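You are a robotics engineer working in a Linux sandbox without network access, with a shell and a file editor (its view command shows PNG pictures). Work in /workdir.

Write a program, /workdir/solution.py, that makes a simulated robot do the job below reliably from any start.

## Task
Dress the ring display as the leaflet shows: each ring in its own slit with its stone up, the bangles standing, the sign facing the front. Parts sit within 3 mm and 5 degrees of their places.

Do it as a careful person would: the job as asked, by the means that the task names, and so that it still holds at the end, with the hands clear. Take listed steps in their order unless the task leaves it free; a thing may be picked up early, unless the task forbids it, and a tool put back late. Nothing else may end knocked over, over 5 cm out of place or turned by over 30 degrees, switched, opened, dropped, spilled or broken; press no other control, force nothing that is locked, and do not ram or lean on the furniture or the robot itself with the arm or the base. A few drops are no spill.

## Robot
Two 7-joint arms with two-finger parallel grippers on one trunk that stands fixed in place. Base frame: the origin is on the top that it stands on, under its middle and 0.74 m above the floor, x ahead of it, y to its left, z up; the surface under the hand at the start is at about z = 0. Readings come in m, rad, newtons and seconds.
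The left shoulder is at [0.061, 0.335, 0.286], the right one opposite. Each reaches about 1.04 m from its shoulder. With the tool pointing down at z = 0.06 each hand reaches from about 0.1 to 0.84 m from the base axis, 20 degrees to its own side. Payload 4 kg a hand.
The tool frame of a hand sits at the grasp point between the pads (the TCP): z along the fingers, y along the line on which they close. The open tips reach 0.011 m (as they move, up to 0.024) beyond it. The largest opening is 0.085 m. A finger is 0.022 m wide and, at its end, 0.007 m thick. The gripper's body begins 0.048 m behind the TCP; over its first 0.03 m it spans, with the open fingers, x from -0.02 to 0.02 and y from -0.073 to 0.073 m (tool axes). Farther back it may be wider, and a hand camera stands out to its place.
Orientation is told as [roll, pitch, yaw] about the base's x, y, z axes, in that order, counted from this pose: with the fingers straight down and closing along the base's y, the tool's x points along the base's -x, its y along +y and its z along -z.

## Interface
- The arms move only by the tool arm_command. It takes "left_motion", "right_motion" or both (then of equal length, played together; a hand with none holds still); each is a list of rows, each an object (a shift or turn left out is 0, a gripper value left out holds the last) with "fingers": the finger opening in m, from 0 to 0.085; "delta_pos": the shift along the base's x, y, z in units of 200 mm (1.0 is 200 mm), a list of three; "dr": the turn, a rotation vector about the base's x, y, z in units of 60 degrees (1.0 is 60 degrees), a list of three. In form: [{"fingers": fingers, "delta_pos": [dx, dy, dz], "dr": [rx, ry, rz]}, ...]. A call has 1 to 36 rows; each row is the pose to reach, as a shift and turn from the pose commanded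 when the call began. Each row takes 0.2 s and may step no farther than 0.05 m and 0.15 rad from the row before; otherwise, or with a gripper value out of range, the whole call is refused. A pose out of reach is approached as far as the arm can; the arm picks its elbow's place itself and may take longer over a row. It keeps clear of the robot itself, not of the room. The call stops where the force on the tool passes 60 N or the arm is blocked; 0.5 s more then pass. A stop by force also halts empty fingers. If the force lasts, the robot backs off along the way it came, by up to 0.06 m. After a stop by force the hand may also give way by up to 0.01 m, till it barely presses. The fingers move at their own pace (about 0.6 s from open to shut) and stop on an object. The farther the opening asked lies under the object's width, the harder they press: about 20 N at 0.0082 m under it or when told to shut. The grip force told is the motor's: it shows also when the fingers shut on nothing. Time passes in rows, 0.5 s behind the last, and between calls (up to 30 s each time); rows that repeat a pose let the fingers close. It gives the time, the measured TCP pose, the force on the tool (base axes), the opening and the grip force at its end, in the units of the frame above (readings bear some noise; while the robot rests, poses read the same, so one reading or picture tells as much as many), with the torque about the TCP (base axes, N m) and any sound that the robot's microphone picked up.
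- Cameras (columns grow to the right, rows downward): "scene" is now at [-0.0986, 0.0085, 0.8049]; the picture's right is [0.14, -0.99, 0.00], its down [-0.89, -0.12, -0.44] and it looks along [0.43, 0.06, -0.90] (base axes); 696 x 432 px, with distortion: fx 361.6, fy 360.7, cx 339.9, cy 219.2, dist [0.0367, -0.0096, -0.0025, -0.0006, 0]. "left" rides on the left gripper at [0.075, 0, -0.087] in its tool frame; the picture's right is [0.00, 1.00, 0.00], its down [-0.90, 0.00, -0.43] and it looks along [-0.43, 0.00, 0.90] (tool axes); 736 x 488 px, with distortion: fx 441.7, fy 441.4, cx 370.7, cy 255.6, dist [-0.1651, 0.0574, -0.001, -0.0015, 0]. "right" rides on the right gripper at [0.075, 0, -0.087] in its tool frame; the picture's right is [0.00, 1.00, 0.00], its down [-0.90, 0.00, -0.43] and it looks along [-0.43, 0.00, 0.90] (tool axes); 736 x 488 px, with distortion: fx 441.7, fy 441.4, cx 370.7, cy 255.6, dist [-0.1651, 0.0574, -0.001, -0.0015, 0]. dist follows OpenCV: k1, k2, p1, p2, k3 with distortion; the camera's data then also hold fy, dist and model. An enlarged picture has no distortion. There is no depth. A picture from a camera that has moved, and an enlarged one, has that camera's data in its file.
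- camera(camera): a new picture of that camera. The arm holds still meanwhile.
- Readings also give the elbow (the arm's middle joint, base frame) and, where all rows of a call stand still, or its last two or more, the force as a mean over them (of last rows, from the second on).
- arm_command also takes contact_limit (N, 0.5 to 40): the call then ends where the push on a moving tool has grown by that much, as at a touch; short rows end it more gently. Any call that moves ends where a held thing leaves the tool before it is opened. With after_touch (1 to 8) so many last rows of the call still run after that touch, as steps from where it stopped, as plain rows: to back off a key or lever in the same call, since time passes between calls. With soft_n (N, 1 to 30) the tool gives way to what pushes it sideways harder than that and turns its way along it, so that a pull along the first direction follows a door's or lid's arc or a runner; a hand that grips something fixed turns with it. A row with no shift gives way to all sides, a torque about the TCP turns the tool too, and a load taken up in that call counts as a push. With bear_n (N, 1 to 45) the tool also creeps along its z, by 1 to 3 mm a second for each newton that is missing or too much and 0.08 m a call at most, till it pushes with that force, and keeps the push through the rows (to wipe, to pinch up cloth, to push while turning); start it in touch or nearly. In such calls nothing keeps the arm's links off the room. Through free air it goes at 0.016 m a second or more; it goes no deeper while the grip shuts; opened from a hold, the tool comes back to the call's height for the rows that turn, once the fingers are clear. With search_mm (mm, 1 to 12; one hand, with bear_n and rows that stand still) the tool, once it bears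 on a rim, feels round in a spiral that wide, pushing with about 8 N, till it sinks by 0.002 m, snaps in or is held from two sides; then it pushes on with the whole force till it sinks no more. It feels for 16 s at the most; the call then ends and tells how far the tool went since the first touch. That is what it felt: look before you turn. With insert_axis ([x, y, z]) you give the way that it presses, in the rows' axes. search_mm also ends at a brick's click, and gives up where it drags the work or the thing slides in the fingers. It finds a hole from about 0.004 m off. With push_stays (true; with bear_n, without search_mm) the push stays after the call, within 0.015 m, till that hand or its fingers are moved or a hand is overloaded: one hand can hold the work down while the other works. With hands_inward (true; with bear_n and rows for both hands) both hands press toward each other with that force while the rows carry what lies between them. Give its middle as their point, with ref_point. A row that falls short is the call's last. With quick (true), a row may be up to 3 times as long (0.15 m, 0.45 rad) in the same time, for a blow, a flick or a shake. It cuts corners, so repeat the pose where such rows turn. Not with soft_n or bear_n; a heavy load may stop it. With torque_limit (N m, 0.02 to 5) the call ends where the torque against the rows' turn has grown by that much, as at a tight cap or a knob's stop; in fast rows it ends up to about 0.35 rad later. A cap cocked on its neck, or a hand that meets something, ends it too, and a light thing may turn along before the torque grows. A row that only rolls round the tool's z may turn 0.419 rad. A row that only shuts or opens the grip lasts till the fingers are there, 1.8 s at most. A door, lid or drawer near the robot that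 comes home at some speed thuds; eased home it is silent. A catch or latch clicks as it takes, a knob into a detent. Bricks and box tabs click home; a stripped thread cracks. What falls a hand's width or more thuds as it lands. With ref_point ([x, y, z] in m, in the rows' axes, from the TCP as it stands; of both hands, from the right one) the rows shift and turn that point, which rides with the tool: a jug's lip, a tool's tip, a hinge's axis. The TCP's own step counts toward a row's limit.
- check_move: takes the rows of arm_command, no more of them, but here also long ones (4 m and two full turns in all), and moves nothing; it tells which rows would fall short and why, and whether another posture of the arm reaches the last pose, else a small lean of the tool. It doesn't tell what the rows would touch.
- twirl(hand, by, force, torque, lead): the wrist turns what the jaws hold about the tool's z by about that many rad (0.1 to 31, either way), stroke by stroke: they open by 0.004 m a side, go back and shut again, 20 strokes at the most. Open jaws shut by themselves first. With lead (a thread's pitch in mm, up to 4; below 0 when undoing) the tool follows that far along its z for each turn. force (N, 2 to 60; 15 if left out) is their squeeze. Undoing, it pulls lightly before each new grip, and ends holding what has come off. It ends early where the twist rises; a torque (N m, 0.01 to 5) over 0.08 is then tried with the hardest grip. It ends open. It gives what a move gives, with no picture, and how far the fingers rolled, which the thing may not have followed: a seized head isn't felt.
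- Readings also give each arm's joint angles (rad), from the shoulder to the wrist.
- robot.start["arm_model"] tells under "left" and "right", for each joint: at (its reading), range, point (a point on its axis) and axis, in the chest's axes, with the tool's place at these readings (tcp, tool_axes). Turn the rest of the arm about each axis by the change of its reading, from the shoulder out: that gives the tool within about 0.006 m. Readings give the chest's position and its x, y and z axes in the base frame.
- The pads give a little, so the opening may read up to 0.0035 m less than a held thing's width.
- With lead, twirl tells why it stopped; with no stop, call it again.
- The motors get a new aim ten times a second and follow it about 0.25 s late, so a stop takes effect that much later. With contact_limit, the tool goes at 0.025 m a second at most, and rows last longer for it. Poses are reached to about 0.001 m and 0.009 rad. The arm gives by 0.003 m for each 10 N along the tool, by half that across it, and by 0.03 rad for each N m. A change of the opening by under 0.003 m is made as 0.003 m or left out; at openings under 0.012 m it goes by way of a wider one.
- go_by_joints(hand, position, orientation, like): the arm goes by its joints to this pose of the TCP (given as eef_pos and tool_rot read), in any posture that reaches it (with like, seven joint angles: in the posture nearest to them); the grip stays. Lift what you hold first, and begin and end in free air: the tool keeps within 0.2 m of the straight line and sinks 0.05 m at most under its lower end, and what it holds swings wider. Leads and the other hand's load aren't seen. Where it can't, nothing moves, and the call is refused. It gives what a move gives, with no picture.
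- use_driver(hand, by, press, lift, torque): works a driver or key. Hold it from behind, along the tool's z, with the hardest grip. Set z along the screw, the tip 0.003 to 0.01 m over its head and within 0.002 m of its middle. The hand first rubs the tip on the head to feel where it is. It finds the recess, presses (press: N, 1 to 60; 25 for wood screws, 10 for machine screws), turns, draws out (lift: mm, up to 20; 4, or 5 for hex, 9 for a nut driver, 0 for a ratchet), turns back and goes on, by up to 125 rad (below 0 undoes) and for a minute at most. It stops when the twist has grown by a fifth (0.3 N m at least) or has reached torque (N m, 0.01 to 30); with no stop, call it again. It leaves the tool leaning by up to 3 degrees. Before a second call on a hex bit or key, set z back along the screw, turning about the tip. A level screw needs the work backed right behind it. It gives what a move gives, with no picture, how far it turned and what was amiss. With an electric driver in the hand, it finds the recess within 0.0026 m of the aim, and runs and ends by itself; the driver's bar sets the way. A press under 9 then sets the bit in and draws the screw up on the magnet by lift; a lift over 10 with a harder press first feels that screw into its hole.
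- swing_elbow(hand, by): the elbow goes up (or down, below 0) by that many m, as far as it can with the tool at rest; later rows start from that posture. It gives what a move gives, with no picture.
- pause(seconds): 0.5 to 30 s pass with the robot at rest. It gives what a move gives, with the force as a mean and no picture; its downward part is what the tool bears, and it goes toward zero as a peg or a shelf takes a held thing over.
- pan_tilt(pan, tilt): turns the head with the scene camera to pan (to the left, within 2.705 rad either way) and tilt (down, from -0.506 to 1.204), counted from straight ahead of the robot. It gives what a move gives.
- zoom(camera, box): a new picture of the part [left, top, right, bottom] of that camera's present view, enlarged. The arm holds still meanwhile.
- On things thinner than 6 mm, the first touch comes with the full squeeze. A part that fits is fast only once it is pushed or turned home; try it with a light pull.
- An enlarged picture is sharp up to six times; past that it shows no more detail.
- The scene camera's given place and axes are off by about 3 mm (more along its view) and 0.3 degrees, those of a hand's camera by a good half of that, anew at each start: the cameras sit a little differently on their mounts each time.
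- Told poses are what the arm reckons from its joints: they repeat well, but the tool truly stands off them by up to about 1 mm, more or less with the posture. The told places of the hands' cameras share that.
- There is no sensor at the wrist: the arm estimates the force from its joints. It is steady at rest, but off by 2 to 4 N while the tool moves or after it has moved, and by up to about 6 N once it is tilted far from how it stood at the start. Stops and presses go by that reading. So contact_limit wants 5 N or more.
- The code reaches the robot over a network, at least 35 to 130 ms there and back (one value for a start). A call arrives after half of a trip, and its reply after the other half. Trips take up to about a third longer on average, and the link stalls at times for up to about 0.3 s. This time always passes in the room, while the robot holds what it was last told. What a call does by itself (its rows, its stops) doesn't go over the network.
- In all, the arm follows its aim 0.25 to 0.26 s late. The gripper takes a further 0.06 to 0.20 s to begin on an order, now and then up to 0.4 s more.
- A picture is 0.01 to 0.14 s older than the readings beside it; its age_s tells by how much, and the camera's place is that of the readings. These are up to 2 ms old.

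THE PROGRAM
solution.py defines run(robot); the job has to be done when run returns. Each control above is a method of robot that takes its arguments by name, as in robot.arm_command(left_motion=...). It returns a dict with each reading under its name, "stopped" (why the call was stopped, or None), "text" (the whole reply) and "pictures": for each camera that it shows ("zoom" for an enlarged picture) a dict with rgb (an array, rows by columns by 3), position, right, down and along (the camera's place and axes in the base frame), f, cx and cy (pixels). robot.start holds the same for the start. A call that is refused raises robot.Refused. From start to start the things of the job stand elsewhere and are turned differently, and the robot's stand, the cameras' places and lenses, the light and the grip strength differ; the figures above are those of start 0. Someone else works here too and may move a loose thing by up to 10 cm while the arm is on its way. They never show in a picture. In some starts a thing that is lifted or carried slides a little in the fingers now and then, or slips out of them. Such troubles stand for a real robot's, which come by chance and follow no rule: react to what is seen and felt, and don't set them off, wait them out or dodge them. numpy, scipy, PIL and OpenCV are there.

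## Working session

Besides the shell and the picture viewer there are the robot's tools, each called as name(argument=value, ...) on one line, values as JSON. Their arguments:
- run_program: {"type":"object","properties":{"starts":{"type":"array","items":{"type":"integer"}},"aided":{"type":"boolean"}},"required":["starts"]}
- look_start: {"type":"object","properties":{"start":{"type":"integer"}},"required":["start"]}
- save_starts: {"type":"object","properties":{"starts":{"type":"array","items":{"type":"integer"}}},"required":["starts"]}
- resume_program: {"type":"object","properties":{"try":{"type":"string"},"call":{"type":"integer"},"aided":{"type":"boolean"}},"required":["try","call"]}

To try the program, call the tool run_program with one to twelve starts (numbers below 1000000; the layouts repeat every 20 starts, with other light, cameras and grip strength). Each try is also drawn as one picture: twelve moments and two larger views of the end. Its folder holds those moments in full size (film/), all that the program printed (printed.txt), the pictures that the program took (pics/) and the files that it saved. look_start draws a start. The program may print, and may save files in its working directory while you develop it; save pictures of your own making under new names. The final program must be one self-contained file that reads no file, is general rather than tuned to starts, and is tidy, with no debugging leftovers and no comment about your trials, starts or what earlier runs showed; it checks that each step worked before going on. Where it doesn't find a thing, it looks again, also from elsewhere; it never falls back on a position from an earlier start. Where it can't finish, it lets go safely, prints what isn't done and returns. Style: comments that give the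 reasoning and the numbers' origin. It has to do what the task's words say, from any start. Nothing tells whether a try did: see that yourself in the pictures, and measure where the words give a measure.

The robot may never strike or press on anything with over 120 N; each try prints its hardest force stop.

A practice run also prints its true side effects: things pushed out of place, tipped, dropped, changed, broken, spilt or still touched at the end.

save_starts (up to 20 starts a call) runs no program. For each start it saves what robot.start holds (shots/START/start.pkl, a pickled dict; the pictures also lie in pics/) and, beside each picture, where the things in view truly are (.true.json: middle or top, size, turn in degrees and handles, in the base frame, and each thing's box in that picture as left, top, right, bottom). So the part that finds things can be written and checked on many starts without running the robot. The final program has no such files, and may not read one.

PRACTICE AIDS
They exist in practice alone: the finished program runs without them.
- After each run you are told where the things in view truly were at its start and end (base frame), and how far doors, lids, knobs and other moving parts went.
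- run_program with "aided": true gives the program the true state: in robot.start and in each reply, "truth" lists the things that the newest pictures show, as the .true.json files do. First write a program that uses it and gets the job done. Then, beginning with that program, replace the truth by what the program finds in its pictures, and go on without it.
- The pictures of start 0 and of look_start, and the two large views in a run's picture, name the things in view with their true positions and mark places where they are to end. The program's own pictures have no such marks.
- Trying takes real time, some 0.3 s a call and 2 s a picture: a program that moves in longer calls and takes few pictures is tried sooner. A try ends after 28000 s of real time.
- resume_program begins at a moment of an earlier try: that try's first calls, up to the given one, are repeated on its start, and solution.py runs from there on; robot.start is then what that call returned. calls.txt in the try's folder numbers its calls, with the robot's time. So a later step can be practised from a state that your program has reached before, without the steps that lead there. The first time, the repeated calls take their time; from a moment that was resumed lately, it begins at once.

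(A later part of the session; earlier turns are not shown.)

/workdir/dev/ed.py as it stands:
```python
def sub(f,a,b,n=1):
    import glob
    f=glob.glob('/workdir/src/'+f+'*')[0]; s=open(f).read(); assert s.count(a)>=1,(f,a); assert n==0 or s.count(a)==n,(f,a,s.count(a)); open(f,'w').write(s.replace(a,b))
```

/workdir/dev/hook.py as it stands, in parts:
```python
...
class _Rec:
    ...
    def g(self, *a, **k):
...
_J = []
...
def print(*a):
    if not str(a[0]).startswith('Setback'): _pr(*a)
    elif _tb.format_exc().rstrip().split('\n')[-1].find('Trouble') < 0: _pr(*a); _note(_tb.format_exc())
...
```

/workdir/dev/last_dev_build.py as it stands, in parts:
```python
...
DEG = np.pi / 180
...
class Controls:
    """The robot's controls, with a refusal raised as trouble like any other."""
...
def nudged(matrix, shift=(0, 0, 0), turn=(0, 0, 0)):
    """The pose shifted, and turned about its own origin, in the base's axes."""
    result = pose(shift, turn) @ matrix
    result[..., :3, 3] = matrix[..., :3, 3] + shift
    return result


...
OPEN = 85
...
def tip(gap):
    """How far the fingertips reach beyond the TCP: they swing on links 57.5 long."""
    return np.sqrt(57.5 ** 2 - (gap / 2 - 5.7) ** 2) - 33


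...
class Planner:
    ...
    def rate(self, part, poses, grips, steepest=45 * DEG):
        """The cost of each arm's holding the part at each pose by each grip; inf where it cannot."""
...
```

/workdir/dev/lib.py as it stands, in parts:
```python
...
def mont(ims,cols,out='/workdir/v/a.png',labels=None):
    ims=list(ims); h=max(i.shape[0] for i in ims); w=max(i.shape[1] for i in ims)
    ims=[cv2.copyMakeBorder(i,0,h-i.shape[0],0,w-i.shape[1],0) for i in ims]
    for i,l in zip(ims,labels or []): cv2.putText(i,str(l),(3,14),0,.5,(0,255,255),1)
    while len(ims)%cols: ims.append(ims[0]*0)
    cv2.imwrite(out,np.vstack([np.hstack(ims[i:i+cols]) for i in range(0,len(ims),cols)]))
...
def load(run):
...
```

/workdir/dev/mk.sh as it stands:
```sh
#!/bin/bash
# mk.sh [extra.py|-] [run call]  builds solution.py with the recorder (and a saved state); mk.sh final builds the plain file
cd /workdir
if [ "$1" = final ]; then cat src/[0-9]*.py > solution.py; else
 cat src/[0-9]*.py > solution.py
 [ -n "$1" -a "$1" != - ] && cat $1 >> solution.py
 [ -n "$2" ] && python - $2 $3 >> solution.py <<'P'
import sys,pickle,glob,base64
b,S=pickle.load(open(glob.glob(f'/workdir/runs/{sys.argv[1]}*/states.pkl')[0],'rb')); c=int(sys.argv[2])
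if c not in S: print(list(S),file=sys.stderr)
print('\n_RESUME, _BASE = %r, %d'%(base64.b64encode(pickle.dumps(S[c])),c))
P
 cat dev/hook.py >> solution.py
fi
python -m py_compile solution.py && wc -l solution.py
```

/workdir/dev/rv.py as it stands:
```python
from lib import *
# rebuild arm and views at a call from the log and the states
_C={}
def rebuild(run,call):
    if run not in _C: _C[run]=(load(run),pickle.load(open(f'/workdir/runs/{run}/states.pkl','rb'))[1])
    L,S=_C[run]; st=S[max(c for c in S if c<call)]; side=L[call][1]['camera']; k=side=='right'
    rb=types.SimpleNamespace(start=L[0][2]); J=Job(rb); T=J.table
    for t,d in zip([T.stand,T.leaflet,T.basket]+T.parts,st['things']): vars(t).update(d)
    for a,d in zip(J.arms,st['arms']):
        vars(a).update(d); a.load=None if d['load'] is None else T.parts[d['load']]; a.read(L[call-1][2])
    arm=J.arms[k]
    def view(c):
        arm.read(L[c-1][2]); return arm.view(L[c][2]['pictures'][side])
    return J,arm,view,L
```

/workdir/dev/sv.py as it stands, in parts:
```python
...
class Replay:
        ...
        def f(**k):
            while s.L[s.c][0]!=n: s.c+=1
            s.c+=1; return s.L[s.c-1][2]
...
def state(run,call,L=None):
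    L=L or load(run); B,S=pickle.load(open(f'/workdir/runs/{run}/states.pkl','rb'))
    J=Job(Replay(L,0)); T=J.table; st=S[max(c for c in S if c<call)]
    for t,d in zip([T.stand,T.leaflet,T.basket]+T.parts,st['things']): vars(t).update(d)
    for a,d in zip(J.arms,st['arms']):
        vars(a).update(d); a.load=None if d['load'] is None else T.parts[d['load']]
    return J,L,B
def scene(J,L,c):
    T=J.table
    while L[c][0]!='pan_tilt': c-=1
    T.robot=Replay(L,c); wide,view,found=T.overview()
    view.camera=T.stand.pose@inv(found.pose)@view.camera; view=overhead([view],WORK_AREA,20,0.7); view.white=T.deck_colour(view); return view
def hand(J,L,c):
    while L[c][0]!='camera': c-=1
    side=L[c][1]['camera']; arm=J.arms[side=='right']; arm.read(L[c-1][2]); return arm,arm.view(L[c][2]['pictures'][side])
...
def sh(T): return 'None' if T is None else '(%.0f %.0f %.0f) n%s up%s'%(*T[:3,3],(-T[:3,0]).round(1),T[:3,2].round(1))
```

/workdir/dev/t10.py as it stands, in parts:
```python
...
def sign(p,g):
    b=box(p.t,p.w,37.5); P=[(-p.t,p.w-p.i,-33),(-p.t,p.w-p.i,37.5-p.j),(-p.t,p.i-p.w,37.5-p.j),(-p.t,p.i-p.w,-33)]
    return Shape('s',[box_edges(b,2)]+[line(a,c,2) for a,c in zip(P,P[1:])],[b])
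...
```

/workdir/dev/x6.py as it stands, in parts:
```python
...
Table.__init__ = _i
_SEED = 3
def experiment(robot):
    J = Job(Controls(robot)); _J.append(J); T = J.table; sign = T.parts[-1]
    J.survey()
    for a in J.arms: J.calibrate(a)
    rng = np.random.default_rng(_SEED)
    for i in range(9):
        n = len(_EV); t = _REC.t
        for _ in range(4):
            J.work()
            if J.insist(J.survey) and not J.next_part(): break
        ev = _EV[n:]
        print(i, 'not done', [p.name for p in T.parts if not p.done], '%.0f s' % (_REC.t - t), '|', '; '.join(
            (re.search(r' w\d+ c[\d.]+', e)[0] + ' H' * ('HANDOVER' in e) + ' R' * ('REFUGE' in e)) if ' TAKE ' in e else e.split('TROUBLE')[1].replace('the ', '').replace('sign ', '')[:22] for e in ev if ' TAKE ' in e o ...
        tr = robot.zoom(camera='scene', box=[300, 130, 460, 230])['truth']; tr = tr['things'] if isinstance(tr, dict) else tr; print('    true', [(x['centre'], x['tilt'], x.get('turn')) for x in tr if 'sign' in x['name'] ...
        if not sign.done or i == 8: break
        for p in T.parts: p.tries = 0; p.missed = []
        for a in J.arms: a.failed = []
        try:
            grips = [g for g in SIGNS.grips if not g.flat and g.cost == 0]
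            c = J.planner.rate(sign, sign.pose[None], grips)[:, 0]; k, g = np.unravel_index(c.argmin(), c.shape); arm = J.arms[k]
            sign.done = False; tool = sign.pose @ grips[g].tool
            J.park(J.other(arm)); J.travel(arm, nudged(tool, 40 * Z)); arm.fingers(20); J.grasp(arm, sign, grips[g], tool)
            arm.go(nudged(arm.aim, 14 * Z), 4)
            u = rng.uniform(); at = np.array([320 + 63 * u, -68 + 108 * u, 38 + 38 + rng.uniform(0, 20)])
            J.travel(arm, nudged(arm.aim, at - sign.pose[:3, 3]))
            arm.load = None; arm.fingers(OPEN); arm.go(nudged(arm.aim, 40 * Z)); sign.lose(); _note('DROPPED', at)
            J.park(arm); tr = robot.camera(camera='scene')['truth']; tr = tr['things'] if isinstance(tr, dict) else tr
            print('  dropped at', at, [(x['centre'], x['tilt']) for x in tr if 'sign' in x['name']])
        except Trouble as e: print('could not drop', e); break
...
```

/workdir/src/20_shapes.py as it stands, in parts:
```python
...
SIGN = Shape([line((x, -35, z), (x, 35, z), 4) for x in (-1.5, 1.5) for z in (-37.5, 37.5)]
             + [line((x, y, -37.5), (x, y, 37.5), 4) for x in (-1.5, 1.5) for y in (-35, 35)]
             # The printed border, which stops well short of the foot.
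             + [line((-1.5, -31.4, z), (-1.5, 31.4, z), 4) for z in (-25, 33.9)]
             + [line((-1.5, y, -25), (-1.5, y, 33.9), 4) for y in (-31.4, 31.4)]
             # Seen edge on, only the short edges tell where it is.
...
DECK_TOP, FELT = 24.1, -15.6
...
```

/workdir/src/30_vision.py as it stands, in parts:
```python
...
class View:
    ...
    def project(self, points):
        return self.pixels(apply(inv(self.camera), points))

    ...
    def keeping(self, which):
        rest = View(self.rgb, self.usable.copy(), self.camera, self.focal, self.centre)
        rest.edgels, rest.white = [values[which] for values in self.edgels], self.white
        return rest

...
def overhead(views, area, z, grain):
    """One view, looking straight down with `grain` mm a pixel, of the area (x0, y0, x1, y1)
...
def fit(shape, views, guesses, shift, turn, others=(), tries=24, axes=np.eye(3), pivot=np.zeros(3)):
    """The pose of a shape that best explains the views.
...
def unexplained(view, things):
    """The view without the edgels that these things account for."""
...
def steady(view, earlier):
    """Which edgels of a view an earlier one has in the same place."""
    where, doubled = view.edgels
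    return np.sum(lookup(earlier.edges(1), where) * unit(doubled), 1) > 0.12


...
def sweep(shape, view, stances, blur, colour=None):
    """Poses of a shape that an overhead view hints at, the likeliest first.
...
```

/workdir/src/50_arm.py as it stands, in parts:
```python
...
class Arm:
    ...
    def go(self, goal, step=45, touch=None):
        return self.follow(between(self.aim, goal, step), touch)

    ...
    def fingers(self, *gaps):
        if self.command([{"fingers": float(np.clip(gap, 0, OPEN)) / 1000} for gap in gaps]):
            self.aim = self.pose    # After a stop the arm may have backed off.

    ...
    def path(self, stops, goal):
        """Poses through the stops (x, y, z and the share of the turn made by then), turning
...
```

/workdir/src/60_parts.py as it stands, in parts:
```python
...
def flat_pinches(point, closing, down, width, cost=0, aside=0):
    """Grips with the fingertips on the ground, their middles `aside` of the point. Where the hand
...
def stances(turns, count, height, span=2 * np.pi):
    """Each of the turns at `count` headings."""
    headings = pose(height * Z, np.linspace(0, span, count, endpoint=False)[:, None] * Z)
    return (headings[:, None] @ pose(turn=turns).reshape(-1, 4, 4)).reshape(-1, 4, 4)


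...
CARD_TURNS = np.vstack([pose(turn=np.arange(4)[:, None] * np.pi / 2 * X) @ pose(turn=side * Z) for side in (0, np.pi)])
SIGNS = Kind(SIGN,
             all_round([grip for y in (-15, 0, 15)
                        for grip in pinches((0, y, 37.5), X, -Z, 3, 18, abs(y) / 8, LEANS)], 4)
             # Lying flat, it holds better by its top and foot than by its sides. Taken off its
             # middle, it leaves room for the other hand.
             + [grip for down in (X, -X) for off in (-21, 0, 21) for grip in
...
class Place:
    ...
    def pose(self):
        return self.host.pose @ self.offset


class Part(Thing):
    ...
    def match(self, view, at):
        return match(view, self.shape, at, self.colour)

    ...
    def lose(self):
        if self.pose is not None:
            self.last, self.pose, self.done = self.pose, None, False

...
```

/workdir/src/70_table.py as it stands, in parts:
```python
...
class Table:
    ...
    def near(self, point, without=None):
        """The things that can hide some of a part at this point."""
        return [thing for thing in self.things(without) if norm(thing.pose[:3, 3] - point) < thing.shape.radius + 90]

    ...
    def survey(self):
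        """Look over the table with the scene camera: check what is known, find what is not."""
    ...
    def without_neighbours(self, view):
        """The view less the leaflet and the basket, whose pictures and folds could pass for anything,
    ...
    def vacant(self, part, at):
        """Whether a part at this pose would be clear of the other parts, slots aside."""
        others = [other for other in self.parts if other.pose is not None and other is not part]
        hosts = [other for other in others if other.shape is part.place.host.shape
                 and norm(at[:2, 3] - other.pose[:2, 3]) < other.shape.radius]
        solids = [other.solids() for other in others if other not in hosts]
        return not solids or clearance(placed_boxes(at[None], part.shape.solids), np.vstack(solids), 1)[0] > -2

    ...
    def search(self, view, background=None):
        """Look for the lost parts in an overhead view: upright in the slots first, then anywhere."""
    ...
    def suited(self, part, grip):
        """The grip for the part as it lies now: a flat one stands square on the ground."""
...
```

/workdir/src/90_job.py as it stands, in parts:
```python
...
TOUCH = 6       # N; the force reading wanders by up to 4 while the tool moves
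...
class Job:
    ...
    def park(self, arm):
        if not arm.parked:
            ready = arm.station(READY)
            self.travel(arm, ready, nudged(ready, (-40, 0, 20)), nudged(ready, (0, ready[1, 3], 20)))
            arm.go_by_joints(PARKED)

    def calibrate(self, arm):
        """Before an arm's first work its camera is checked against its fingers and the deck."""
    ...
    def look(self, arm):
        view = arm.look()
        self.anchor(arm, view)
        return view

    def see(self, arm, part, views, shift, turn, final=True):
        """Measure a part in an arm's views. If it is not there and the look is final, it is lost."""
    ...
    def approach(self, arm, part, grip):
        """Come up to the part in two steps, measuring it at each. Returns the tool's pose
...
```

```bash
cd /workdir; cat > dev/x7.py <<'E'

# ---- development only: how well do edge pinches hold the flat card
_RESUME, _TMAX = "none", 9000
_init = Table.__init__
def _i(self, robot):
    _init(self, robot)
    self.stand.pose = pose((268, 0, DECK_TOP))
    for p in self.parts[:-1]: p.pose = p.place.pose; p.done = True
Table.__init__ = _i
def experiment(robot):
    J = Job(Controls(robot)); _J.append(J); T = J.table; sign = T.parts[-1]
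    J.survey()
    for a in J.arms: J.calibrate(a)
    arm = J.arms[1]; J.park(J.arms[0])
    for rep in range(2):
      for width, off, lean in ((75, -21, 0), (75, 21, 0), (75, 0, 0), (70, 21, 0)):
        for back in (0.2, -0.8, -2):
          try:
            cands = [g for d in (X, -X) for g in (flat_pinches(off * Y, Z, d, 75) if width == 75 else flat_pinches(off * Z, Y, d, 70))[:2]]
            cands = [T.suited(sign, g) for g in cands]
            c = J.planner.rate(sign, sign.pose[None], cands)[1, 0] + [g.cost for g in cands]; grip = cands[c.argmin()]
            tool = J.approach(arm, sign, grip); so = tip(width) - tip(arm.gap); before = sign.pose
            t = arm.go(tool @ pose((so + 2.5) * Z), 2, TOUCH); z0 = arm.pose[2, 3] - tip(arm.gap); f0 = arm.force[2]
            arm.go(arm.aim @ pose(((inv(arm.aim) @ arm.pose)[2, 3] - so - back) * Z))
            arm.fingers(width - 12); z1 = arm.pose[2, 3] - tip(arm.gap); f1 = arm.force[2]; g1 = arm.gap
            arm.go(nudged(arm.aim, 12 * Z), 4); held = 0
            for k in range(6):
                if arm.gap < width - 5: break
                held += 1
                s = (1, -1)[k % 2]
                try: arm.go(nudged(arm.aim, (0, 12 * s, 0), 0.26 * s * Z))
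                except Trouble: pass
            ok = arm.gap > width - 5
            print('w%d off%d back%.1f touch%d z %.1f F%.0f -> z %.1f F%.0f gap %.1f held %d %s' % (width, off, back, t, z0, f0, z1, f1, g1, held, 'OK' if ok else 'SLIP'))
            if ok: arm.go(nudged(arm.aim, -11 * Z), 4)
            arm.fingers(OPEN); arm.go(nudged(arm.aim, 70 * Z))
            sign.pose = before
            J.see(arm, sign, [J.look(arm)], 12, 15 * DEG)
          except Trouble as e:
            print('trouble', e); arm.fingers(OPEN); sign.lose(); J.survey()
E
dev/mk.sh dev/x7.py
```

```text
2213 solution.py
```

resume_program(try="runs/035_start130", call=669)

```text
start 130: the program ran to its end; ended at 1404 s after 540 calls; force stops 0; side effects: none; picture: runs/043_start130/film.png
truly, at the start (base frame, m): empty ring frame middle [0.163, 0.175, 0.018], turned -97.0 degrees; slotted ring pad middle [0.396, 0.19, 0.018], turned -14.0 degrees; empty ring frame middle [0.357, 0.369, 0.016], turned 134.0 degrees; slotted ring pad middle [0.235, 0.344, 0.018], turned 164.0 degrees; white pearl cocktail ring middle [0.219, -0.25, 0.03], turned -90.0 degrees; pink cocktail ring middle [0.191, -0.185, 0.029], turned -90.0 degrees; red cocktail ring middle [0.275, -0.25, 0.029], turned -90.0 degrees; orange cocktail ring middle [0.247, -0.185, 0.029], turned -90.0 degrees; blue cocktail ring middle [0.191, -0.25, 0.029], turned -90.0 degrees; green cocktail ring middle [0.275, -0.185, 0.029], turned -90.0 degrees; purple cocktail ring middle [0.247, -0.25, 0.029], turned -90.0 degrees; black cocktail ring middle [0.219, -0.185, 0.029], turned -90.0 degrees; slotted bangle block middle [0.364, -0.294, 0.022], turned 1.0 degrees; round gold display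 bangle middle [0.369, -0.205, 0.045], turned -90.0 degrees; round silver display bangle middle [0.331, -0.205, 0.045], turned -90.0 degrees; new season sign middle [0.385, 0.04, 0.047], turned -90.0 degrees
truly, at the end (base frame, m): empty ring frame middle [0.254, 0.083, 0.03], turned 90.0 degrees; slotted ring pad middle [0.255, 0.083, 0.033], turned 90.0 degrees; empty ring frame middle [0.254, 0.016, 0.03], turned 90.0 degrees; slotted ring pad middle [0.254, 0.016, 0.033], turned 91.0 degrees; white pearl cocktail ring middle [0.286, 0.082, 0.047], turned 91.0 degrees; pink cocktail ring middle [0.265, 0.083, 0.046], turned 91.0 degrees; red cocktail ring middle [0.244, 0.083, 0.046], turned 90.0 degrees; orange cocktail ring middle [0.223, 0.083, 0.046], turned -90.0 degrees; blue cocktail ring middle [0.286, 0.016, 0.046], turned 91.0 degrees; green cocktail ring middle [0.264, 0.016, 0.046], turned 92.0 degrees; purple cocktail ring middle [0.244, 0.015, 0.046], turned 91.0 degrees; black cocktail ring middle [0.222, 0.016, 0.046], turned -89.0 degrees; slotted bangle block middle [0.255, -0.069, 0.033], turned 90.0 degrees; round gold display bangle middle [0.239, -0.069, 0.064], turned -90.0 degrees; round silver display bangle middle [0.271, -0.068, 0.064], turned -90.0 degrees; new season sign middle [0.342, 0.245, 0.011], turned -72.0 degrees
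w75 off-21 back0.2 touch0 z 8.5 F-0 -> z 11.4 F4 gap 62.4 held 0 SLIP
w75 off-21 back-0.8 touch0 z 8.4 F2 -> z 8.8 F0 gap 74.8 held 6 OK
w75 off-21 back-2.0 touch0 z 8.4 F4 -> z 9.4 F4 gap 74.8 held 2 SLIP
w75 off21 back0.2 touch0 z 8.4 F2 -> z 9.4 F-3 gap 74.8 held 6 OK
w75 off21 back-0.8 touch0 z 8.4 F1 -> z 9.2 F-0 gap 74.8 held 6 OK
w75 off21 back-2.0 touch0 z 8.4 F2 -> z 10.9 F5 gap 64.3 held 0 SLIP
w75 off0 back0.2 touch0 z 8.6 F1 -> z 9.1 F-3 gap 74.8 held 6 OK
w75 off0 back-0.8 touch1 z 8.3 F0 -> z 8.8 F1 gap 74.8 held 4 SLIP
w75 off0 back-2.0 touch0 z 8.5 F4 -> z 11.1 F5 gap 64.8 held 0 SLIP
w70 off21 back0.2 touch0 z 8.3 F3 -> z 10.8 F4 gap 59.2 held 0 SLIP
w70 off21 back-0.8 touch0 z 8.4 F2 -> z 10.7 F5 gap 59.2 held 0 SLIP
w70 off21 back-2.0 touch0 z 8.3 F1 -> z 10.4 F6 gap 59.6 held 0 SLIP
w75 off-21 back0.2 touch0 z 8.3 F3 -> z 8.7 F-2 gap 74.8 held 6 OK
w75 off-21 back-0.8 touch0 z 8.2 F2 -> z 9.5 F2 gap 74.8 held 6 OK
w75 off-21 back-2.0 touch0 z 8.9 F3 -> z 9.6 F3 gap 74.8 held 2 SLIP
w75 off21 back0.2 touch0 z 8.6 F1 -> z 9.3 F-3 gap 74.8 held 0 SLIP
w75 off21 back-0.8 touch0 z 8.8 F1 -> z 9.4 F-1 gap 74.8 held 6 OK
w75 off21 back-2.0 touch0 z 8.8 F3 -> z 9.1 F2 gap 74.8 held 6 OK
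w75 off0 back0.2 touch0 z 8.6 F2 -> z 9.5 F0 gap 74.8 held 6 OK
w75 off0 back-0.8 touch0 z 8.6 F2 -> z 9.1 F0 gap 74.8 held 6 OK
w75 off0 back-2.0 touch0 z 8.7 F2 -> z 9.7 F2 gap 74.8 held 6 OK
w70 off21 back0.2 touch0 z 8.3 F2 -> z 10.7 F4 gap 59.2 held 0 SLIP
w70 off21 back-0.8 touch0 z 8.4 F1 -> z 10.7 F3 gap 59.2 held 0 SLIP
w70 off21 back-2.0 touch1 z 8.2 F1 -> z 10.2 F6 gap 59.6 held 0 SLIP
```

```bash
cd /workdir; sed -i 's/_SEED = 3/_SEED = 4/' dev/x6.py; sed -i 's/u = rng.uniform(); at/u = 0.735 if i == 0 else rng.uniform(); at/; s/38 + 38 + rng.uniform(0, 20)/78.3 if i == 0 else 76 + rng.uniform(0, 20)/' dev/x6.py; dev/mk.sh dev/x6.py
```

```text
2213 solution.py
```

resume_program(try="runs/035_start130", call=669, aided=true)

```text
start 130: the program ran to its end; ended at 3334 s after 1120 calls; force stops 0; side effects: none; picture: runs/044_start130/film.png
truly, at the start (base frame, m): empty ring frame middle [0.163, 0.175, 0.018], turned -97.0 degrees; slotted ring pad middle [0.396, 0.19, 0.018], turned -14.0 degrees; empty ring frame middle [0.357, 0.369, 0.016], turned 134.0 degrees; slotted ring pad middle [0.235, 0.344, 0.018], turned 164.0 degrees; white pearl cocktail ring middle [0.219, -0.25, 0.03], turned -90.0 degrees; pink cocktail ring middle [0.191, -0.185, 0.029], turned -90.0 degrees; red cocktail ring middle [0.275, -0.25, 0.029], turned -90.0 degrees; orange cocktail ring middle [0.247, -0.185, 0.029], turned -90.0 degrees; blue cocktail ring middle [0.191, -0.25, 0.029], turned -90.0 degrees; green cocktail ring middle [0.275, -0.185, 0.029], turned -90.0 degrees; purple cocktail ring middle [0.247, -0.25, 0.029], turned -90.0 degrees; black cocktail ring middle [0.219, -0.185, 0.029], turned -90.0 degrees; slotted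 bangle block middle [0.364, -0.294, 0.022], turned 1.0 degrees; round gold display bangle middle [0.369, -0.205, 0.045], turned -90.0 degrees; round silver display bangle middle [0.331, -0.205, 0.045], turned -90.0 degrees; new season sign middle [0.385, 0.04, 0.047], turned -90.0 degrees
truly, at the end (base frame, m): empty ring frame middle [0.254, 0.083, 0.03], turned 90.0 degrees; slotted ring pad middle [0.255, 0.083, 0.033], turned 90.0 degrees; empty ring frame middle [0.254, 0.016, 0.03], turned 90.0 degrees; slotted ring pad middle [0.254, 0.016, 0.033], turned 91.0 degrees; white pearl cocktail ring middle [0.286, 0.082, 0.047], turned 91.0 degrees; pink cocktail ring middle [0.265, 0.083, 0.046], turned 91.0 degrees; red cocktail ring middle [0.244, 0.083, 0.046], turned 90.0 degrees; orange cocktail ring middle [0.223, 0.083, 0.046], turned -90.0 degrees; blue cocktail ring middle [0.286, 0.016, 0.046], turned 91.0 degrees; green cocktail ring middle [0.264, 0.016, 0.046], turned 92.0 degrees; purple cocktail ring middle [0.244, 0.015, 0.046], turned 91.0 degrees; black cocktail ring middle [0.222, 0.016, 0.046], turned -89.0 degrees; slotted bangle block middle [0.255, -0.069, 0.033], turned 90.0 degrees; round gold display bangle middle [0.239, -0.069, 0.064], turned -90.0 degrees; round silver display bangle middle [0.269, -0.069, 0.064], turned -90.0 degrees; new season sign middle [0.296, -0.068, 0.062], turned -90.0 degrees
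0 not done [] 154 s |  w75 c4.5 H;  no way for right arm;  w3 c0.0;  slipped out of finger;  w3 c0.0
    true [([0.32, -0.068, 0.064], 1, None)]
  dropped at [366.3  11.4  78.3] [([0.415, 0.013, 0.013], 109)]
1 not done [] 129 s |  no room for fingers a;  w70 c9.0 H
    true [([0.321, -0.069, 0.064], 2, None)]
  dropped at [379.4  33.9  86.2] [([0.425, 0.033, 0.012], 106)]
2 not done [] 133 s |  w70 c9.0 H;  did not go in
    true [([0.319, -0.068, 0.064], 2, None)]
  dropped at [381.5  37.4  77.6] [([0.383, 0.037, 0.053], 9)]
3 not done [] 52 s |  w3 c0.0
    true [([0.32, -0.068, 0.064], 0, None)]
  dropped at [358.3  -2.4  83.5] [([0.409, 0.006, 0.015], 111)]
4 not done [] 128 s |  w70 c9.0 H
    true [([0.32, -0.068, 0.064], 0, None)]
  dropped at [370.5  18.6  79.5] [([0.418, 0.023, 0.013], 108)]
5 not done [] 123 s |  w70 c9.1 H
    true [([0.321, -0.069, 0.064], 2, None)]
  dropped at [374.9  26.1  86.9] [([0.411, 0.0, 0.016], 102)]
CRASH SystemError('time')
```

```bash
cd /workdir; cp dev/final_b.py solution.py; n=$(grep -n DROPPED runs/044_start130/events.txt | tail -1 | cut -d: -f1); tail -n +$n runs/044_start130/events.txt | grep -v -E "anchor|swing" > /tmp/e.txt; wc -l /tmp/e.txt; cut -c1-175 /tmp/e.txt | head -44
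```

```text
115 /tmp/e.txt
 668 1793.4 DROPPED [374.9  26.1  86.9]
 682 1801.2 SURVEY (268.0 0.0 24.1|0.0 0.0 0.0) sign (411.0 -0.2 14.2|-139.0 72.6 179.5)
 682 1801.2 TAKE sign (411.0 -0.2 14.2|-139.0 72.6 179.5) right w75 c7.5 C28 tool (394.9 -19.2 25.8|-0.0 -15.0 -131.5) -> (387.0 -74.1 92.5|51.5 1.7 -1.3) HANDOVER (360.0 -35.
 688 1831.2   see sign (410.9 0.1 15.2|-137.6 73.3 -179.3) q0.72 c0.82 s0.34 / *q0.72 c0.82 s0.34 m0.89  T [411   0  16] tilt 102
 692 1834.1   see sign (410.8 0.2 15.4|-138.7 73.4 179.6) q0.67 c1.54 s0.58 / *q0.68 c1.53 s0.58 m0.93  T [411   0  16] tilt 102
 695 1840.0   grasp gap 73.2 F25 err (0.4 -0.4 -0.3|0.1 0.3 0.0)
 697 1842.5 PUT sign (410.4 -0.4 59.9|-138.7 73.2 179.4) right w73 c0.0 C15 tool (394.5 -18.9 71.6|-0.2 -14.9 -131.8) -> (386.6 -74.2 92.7|51.1 1.6 -1.3) HANDOVER (360.0 -35.9
 706 1856.5   load d (0.1 0.6 -0.1|0.0 0.6 1.4) *q0.55 c0.67 s0.15 / q0.54 c0.67 s0.14 T [358 -71  91] tilt 53
 712 1866.1   see sign (361.9 -70.8 92.3|7.1 50.9 97.8) *q0.49 c0.43 s0.08 m0.60  T [358 -71  91] tilt 53
 717 1870.2   see sign (360.0 -71.0 91.4|9.3 50.2 99.0) *q0.51 c0.75 s0.14 m0.73  T [358 -71  91] tilt 53
 720 1875.6   grasp gap 3.2 F24 err (0.8 -1.0 -0.6|-0.3 0.3 -0.0)
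 720 1875.6   release  F [-0.9 -0.7 -2.7]
 727 1891.3 PUT sign (360.0 -71.0 91.4|9.3 50.2 99.0) left w3 c0.0 C0 tool (362.7 -36.5 119.4|50.6 -5.8 -178.0) -> (320.0 -68.8 107.1|0.0 0.3 90.0) 
 730 1897.2   lose sign q0.49 c0.43 v0.96 / q0.51 c0.75 v0.91
 730 1897.2 TROUBLE the sign slipped out of the fingers
 744 1906.9 SURVEY (268.0 0.0 24.1|0.0 0.0 0.0) sign None
 750 1937.9 SEARCHED 315 -68 lost ['sign']
 755 1971.1 SEARCHED 400 -90 lost ['sign']
 760 2004.6 SEARCHED 220 -90 lost ['sign']
 765 2036.3 SEARCHED 400 90 lost ['sign']
 770 2065.5 SEARCHED 220 90 lost ['sign']
 777 2100.7 SEARCHED 400 -270 lost ['sign']
 786 2140.8 SEARCHED 220 -270 lost ['sign']
 791 2170.0 SEARCHED 400 270 lost ['sign']
 800 2206.4 SEARCHED 220 270 lost []
 800 2206.4 TAKE sign (133.1 260.0 9.9|159.0 -80.4 -70.7) right w75 c1.9 C24 tool (154.1 259.5 15.4|-0.0 -0.0 178.2) -> (339.0 65.7 93.4|49.5 -0.2 0.2) HANDOVER (375.0 102.7 1
 807 2241.1   see sign (132.1 258.1 9.2|87.9 -74.1 2.0) q0.50 c0.47 s0.09 / *q0.61 c0.55 s0.17 m0.89  T [296 -68  62] tilt 42
 811 2244.1   lose sign q0.34 c0.75 v0.78 / q0.26 c0.58 v0.26
 811 2244.1 TROUBLE the sign is not where it was
 824 2254.2 SURVEY (268.0 0.0 24.1|0.0 0.0 0.0) sign None
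 830 2284.0 SEARCHED 132 258 lost []
 830 2284.0 TAKE sign (131.0 256.2 12.8|165.3 -74.5 14.8) right w70 c9.0 C26 tool (151.3 256.0 17.0|0.0 -0.0 -179.9) -> (360.0 79.1 218.6|0.7 52.5 -89.1) HANDOVER (360.0 104.8
 835 2317.4   see sign (130.8 255.6 12.8|176.6 -73.0 3.4) q0.59 c0.51 s0.15 / *q0.54 c0.49 s0.12 m0.90  T [296 -68  62] tilt 42
 839 2320.9   lose sign q0.38 c0.81 v1.00 / q0.34 c0.77 v0.64
 839 2320.9 TROUBLE the sign is not where it was
 852 2331.6 SURVEY (268.0 0.0 24.1|0.0 0.0 0.0) sign None
 858 2367.9 SEARCHED 131 256 lost []
 858 2367.9 TAKE sign (130.8 255.9 13.9|170.5 -76.3 9.6) right w70 c9.0 C26 tool (151.2 255.8 17.0|0.0 -0.0 -179.9) -> (360.0 80.2 218.0|0.3 51.7 -89.6) HANDOVER (360.0 104.4 
 863 2401.3   see sign (131.0 255.5 14.2|174.9 -72.0 5.2) q0.58 c0.53 s0.15 / *q0.59 c0.55 s0.16 m0.91  T [296 -68  62] tilt 42
 867 2404.6   lose sign q0.39 c0.86 v1.00 / q0.42 c0.92 v1.00
 867 2404.6 TROUBLE the sign is not where it was
 880 2415.1 SURVEY (268.0 0.0 24.1|0.0 0.0 0.0) sign None
 886 2443.8 SEARCHED 131 255 lost ['sign']
 892 2481.5 SEARCHED 220 270 lost ['sign']
```

```bash
cd /workdir/dev; python3 - <<'E'
from sv import *
run='044_start130'; L=load(run); J,_,B=state(run,750,L); T=J.table
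v=scene(J,L,744-B); px=v.project(np.array([[300,-60,40.]]))[0].astype(int)
a=cv2.resize(np.ascontiguousarray(v.rgb[px[1]-110:px[1]+110,px[0]-165:px[0]+165,::-1]),(460,305))
def im(c):
    c-=B
    while L[c][0] not in ('camera','zoom'): c-=1
    return cv2.resize(np.ascontiguousarray(list(L[c][2]['pictures'].values())[0]['rgb'][...,::-1]),(460,305),interpolation=cv2.INTER_AREA)
mont([a,im(717),im(750),im(755),im(800),im(807)],3,labels=[744,717,750,755,800,807])
E
```

```text
(no output)
```

View /workdir/v/a.png

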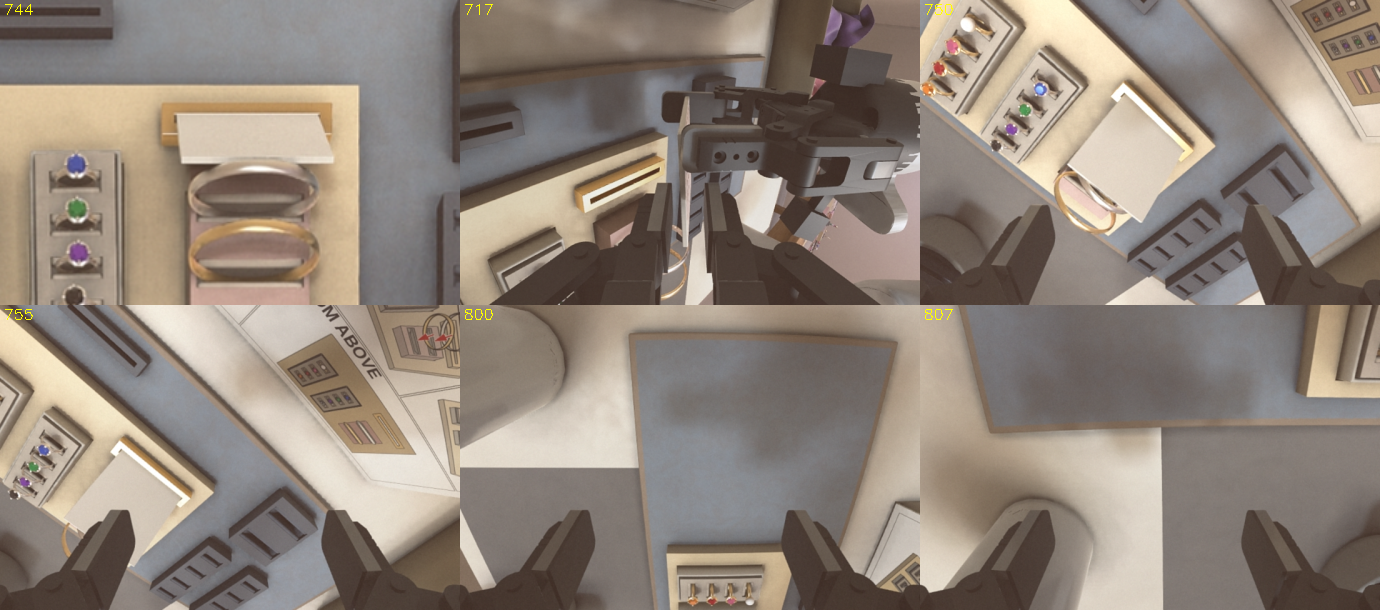

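```bash
cd /workdir/dev; python3 - <<'E'
import sys; sys.path.insert(0,'.')
import os; os.chdir('..')
from ed import sub
sub('60','''             np.vstack([stances(np.outer((88, 75, 61, 46, 30), -DEG * Y), 30, 20) @ turn for turn in CARD_TURNS[2:]]),
''','''             np.vstack([stances(-lean * Y, 30, 18 + 37.5 * np.cos(lean)) @ turn
                        for lean in np.radians((88, 75, 61, 46, 30)) for turn in CARD_TURNS[2:]]),
''')
E
cat > t68.py <<'E'
from sv import *
run='044_start130'; L=load(run)
J,_,B=state(run,37+1,L); bg=unexplained(scene(J,L,20-B),J.table.parts)
def one(x):
    c,xy=x; J,_,B=state(run,750,L); T=J.table; sign=T.parts[-1]; out=[]
    w=T.weigh
    def weigh(p,v,g,*a,**k):
        r=w(p,v,g,*a,**k); f=r[1]; out.append('   %s -> %s e%.2f q%.2f c%.2f v%.2f m%.2f vac%d'%(sh(g)[:14],sh(f.pose),r[0],f.quality,f.coverage,f.evenness,p.match(v,f.pose),T.vacant(p,f.pose))); return r
    T.weigh=weigh
    if xy is None: v=scene(J,L,c-B); T.search(v,bg)
    else:
        x,y=xy; arm,v=hand(J,L,c-B); v=overhead([v],(x-220,y-220,x+220,y+220),20,0.7); T.search(v)
    return c,sh(sign.pose),out[:7]
if __name__=='__main__':
    from multiprocessing import Pool
    for c,s,o in Pool(4).map(one,[(744,None),(750,(315,-68)),(755,(400,-90)),(760,(220,-90))]): print(c,s); print('\n'.join(o))
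E
python3 t68.py
```

```text
744 None
   (383 40 47) n[ -> (384 40 47) n[ 1. -0.  0.] up[ 0.  -1.  -0.1] e-inf q0.05 c0.37 v0.00 m0.88 vac1
   (380 40 47) n[ -> (380 40 46) n[ 1.   0.  -0.1] up[ 0. -1. -0.] e-inf q0.19 c0.44 v0.00 m0.73 vac1
   (386 40 47) n[ -> (386 40 47) n[ 1. -0. -0.] up[0.  1.  0.1] e-inf q0.06 c0.37 v0.00 m0.87 vac1
   (320 -68 63) n -> (320 -68 63) n[1.  0.  0.1] up[ 0.1  0.  -1. ] e-inf q0.01 c0.34 v1.00 m0.33 vac1
   (317 -68 63) n -> (315 -68 61) n[-0.9 -0.  -0.3] up[-0.3  0.   0.9] e-inf q0.28 c0.62 v0.00 m0.82 vac1
   (323 -68 63) n -> (323 -68 63) n[ 1.  0. -0.] up[-0.   1.  -0.1] e-inf q0.05 c0.36 v0.00 m0.44 vac1
   (313 -74 13) n -> (315 -74 13) n[-0.8 -0.  -0.5] up[ 0.  1. -0.] e0.26 q0.40 c0.28 v1.00 m0.96 vac1
750 None
   (320 -68 63) n -> (320 -67 63) n[-1. -0.  0.] up[0.  0.1 1. ] e-inf q0.17 c0.34 v0.00 m0.84 vac1
   (317 -68 63) n -> (317 -67 62) n[-1.  -0.1 -0.1] up[-0.1  0.   1. ] e-inf q0.23 c0.42 v0.00 m0.85 vac1
   (323 -68 63) n -> (323 -68 62) n[-1.   0.   0.3] up[0.3 0.1 0.9] e-inf q0.26 c0.30 v1.00 m0.85 vac1
   (436 -144 32)  -> (438 -145 32) n[-0.2  0.5  0.8] up[ 0.1  0.9 -0.5] e0.22 q0.35 c0.36 v0.12 m0.89 vac1
   (434 -98 40) n -> (437 -97 39) n[-0.2  0.7  0.7] up[ 0.1  0.7 -0.7] e0.22 q0.34 c0.40 v0.14 m0.87 vac1
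   (436 -115 32)  -> (438 -117 32) n[-0.2  0.5  0.9] up[-0.1 -0.9  0.5] e0.22 q0.33 c0.37 v0.08 m0.87 vac1
   (437 -170 33)  -> (439 -171 34) n[ 0.1 -0.5 -0.9] up[ 0.1  0.9 -0.5] e0.22 q0.50 c0.31 v0.05 m0.86 vac1
755 (305 -69 55) n[-0.5  0.  -0.9] up[ 0.9 -0.  -0.5]
   (320 -68 63) n -> (319 -68 63) n[-1.   0.1  0. ] up[ 0. -0.  1.] e-inf q0.30 c0.39 v0.00 m0.83 vac1
   (317 -68 63) n -> (318 -68 62) n[-1.   0.  -0.2] up[-0.2 -0.   1. ] e-inf q0.38 c0.37 v0.36 m0.86 vac1
   (323 -68 63) n -> (322 -68 63) n[-1.   0.1  0.1] up[ 0.1 -0.   1. ] e-inf q0.30 c0.40 v0.00 m0.87 vac1
   (308 -64 50) n -> (303 -68 50) n[-0.4  0.  -0.9] up[ 0.9  0.  -0.4] e0.32 q0.58 c0.49 v1.00 m0.81 vac0
   (449 -42 41) n -> (453 -41 41) n[-0.2 -0.  -1. ] up[-0.  1. -0.] e0.23 q0.52 c0.20 v0.09 m0.90 vac1
   (449 -63 42) n -> (453 -63 42) n[-0.2 -0.  -1. ] up[-0.  1. -0.] e0.22 q0.58 c0.30 v0.01 m0.90 vac1
   (450 -72 43) n -> (453 -71 43) n[-0.2 -0.1 -1. ] up[-0.   1.  -0.1] e0.22 q0.59 c0.30 v0.02 m0.89 vac1
760 None
   (320 -68 63) n -> (320 -68 62) n[-1.   0.  -0.2] up[-0.2  0.1  1. ] e-inf q0.38 c0.19 v0.20 m0.11 vac1
   (317 -68 63) n -> (317 -68 62) n[-1.  -0.  -0.2] up[-0.2  0.1  1. ] e-inf q0.42 c0.13 v0.56 m0.58 vac1
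   (94 -199 32) n -> (93 -196 31) n[ 0.  -0.8  0.6] up[0.  0.6 0.8] e0.22 q0.55 c0.63 v0.00 m0.87 vac1
   (99 -200 30) n -> (99 -200 30) n[ 0.  -0.8  0.6] up[-1.  0.  0.] e0.24 q0.36 c0.39 v0.00 m0.95 vac1
   (177 -139 32)  -> (180 -139 32) n[-0.9  0.   0.4] up[-0. -1. -0.] e0.16 q0.39 c0.35 v0.00 m0.62 vac1
   (288 -66 21) n -> (288 -66 21) n[ 0.9  0.  -0.5] up[-0.5  0.  -0.9] e0.22 q0.25 c0.23 v0.20 m0.88 vac0
   (93 -196 31) n -> (94 -196 30) n[ 0.  -0.8  0.6] up[-0.1  0.6  0.8] e-inf q0.42 c0.82 v0.00 m0.78 vac1Traceback (most recent call last):
  File "<stdin>", line 3, in <module>
ModuleNotFoundError: No module named 'ed'
```

```bash
cd /workdir; python3 - <<'E'
import sys; sys.path.insert(0,'dev')
from ed import sub
sub('60','''             np.vstack([stances(np.outer((88, 75, 61, 46, 30), -DEG * Y), 30, 20) @ turn for turn in CARD_TURNS[2:]]),
''','''             np.vstack([stances(-lean * Y, 30, 18 + 37.5 * np.cos(lean)) @ turn
                        for lean in np.radians((88, 75, 61, 46, 30)) for turn in CARD_TURNS[2:]]),
''')
E
cd dev; cat > t69.py <<'E'
from sv import *
run='044_start130'; L=load(run)
J,_,B=state(run,37+1,L); bg=unexplained(scene(J,L,20-B),J.table.parts)
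def one(x):
    c,xy=x; J,_,B=state(run,750,L); T=J.table; sign=T.parts[-1]; out=[]
    if xy is None: v=scene(J,L,c-B); v=v.keeping(~steady(v,bg))
    else:
        x,y=xy; arm,v=hand(J,L,c-B); v=overhead([v],(x-220,y-220,x+220,y+220),20,0.7)
    rest=unexplained(T.without_neighbours(v),[t for t in [T.stand]+T.parts if t.pose is not None])
    H=sweep(SIGN,rest,SIGNS.stances,SIGNS.blur,sign.colour)
    tp=pose((296,-68,62),-42*DEG*Y); tpx=v.project(tp[None,:3,3])[0]
    d=[norm(v.project(h[None,:3,3])[0]-tpx)*0.7 for h in H]
    f=fit(SIGN,[rest],tp,3,5*DEG,T.near(tp[:3,3],sign)); f2=fit(SIGN,[v],tp,3,5*DEG,T.near(tp[:3,3],sign))
    im=rest.rgb[...,::-1].copy()//2; w,db=rest.edgels; k=norm(db,axis=1)>0.4; im[w[k,1].astype(int),w[k,0].astype(int)]=255
    for h in H[:12]: cv2.circle(im,tuple(v.project(h[None,:3,3])[0].astype(int).tolist()),4,(0,0,255),-1)
    a,b=tpx.astype(int); im=np.pad(im,((300,300),(300,300),(0,0)))[b+300-230:b+300+110,a+300-170:a+300+170]
    return '%d n%d ranks %s true: %s q%.2f c%.2f v%.2f s%.2f (full q%.2f) vac%d'%(c,len(H),[(i,int(x)) for i,x in enumerate(d) if x<20][:4],sh(f.pose),f.quality,f.coverage,f.evenness,f.score,f2.quality,T.vacant(sign,f.pose)),im
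if __name__=='__main__':
    from multiprocessing import Pool
    R=Pool(4).map(one,[(744,None),(750,(315,-68)),(755,(400,-90)),(760,(220,-90))])
    for r in R: print(r[0])
    mont([r[1] for r in R],4)
E
python3 t69.py
```

```text
744 n385 ranks [(0, 13), (1, 3), (3, 17)] true: (296 -68 62) n[-0.7 -0.  -0.7] up[-0.7  0.   0.7] q0.47 c0.35 v1.00 s0.06 (full q0.58) vac0
750 n219 ranks [(2, 19), (8, 10), (29, 11), (31, 17)] true: (296 -68 62) n[-0.7  0.  -0.7] up[-0.7  0.   0.7] q0.32 c0.36 v0.29 s0.01 (full q0.67) vac0
755 n231 ranks [(19, 7), (69, 19)] true: (296 -68 61) n[-0.7  0.  -0.7] up[-0.7 -0.   0.7] q0.58 c0.30 v0.46 s0.08 (full q0.66) vac0
760 n225 ranks [(3, 6), (13, 17), (17, 11)] true: (297 -68 62) n[-0.7  0.  -0.7] up[-0.7 -0.   0.7] q0.46 c0.32 v1.00 s0.05 (full q0.67) vac0
```

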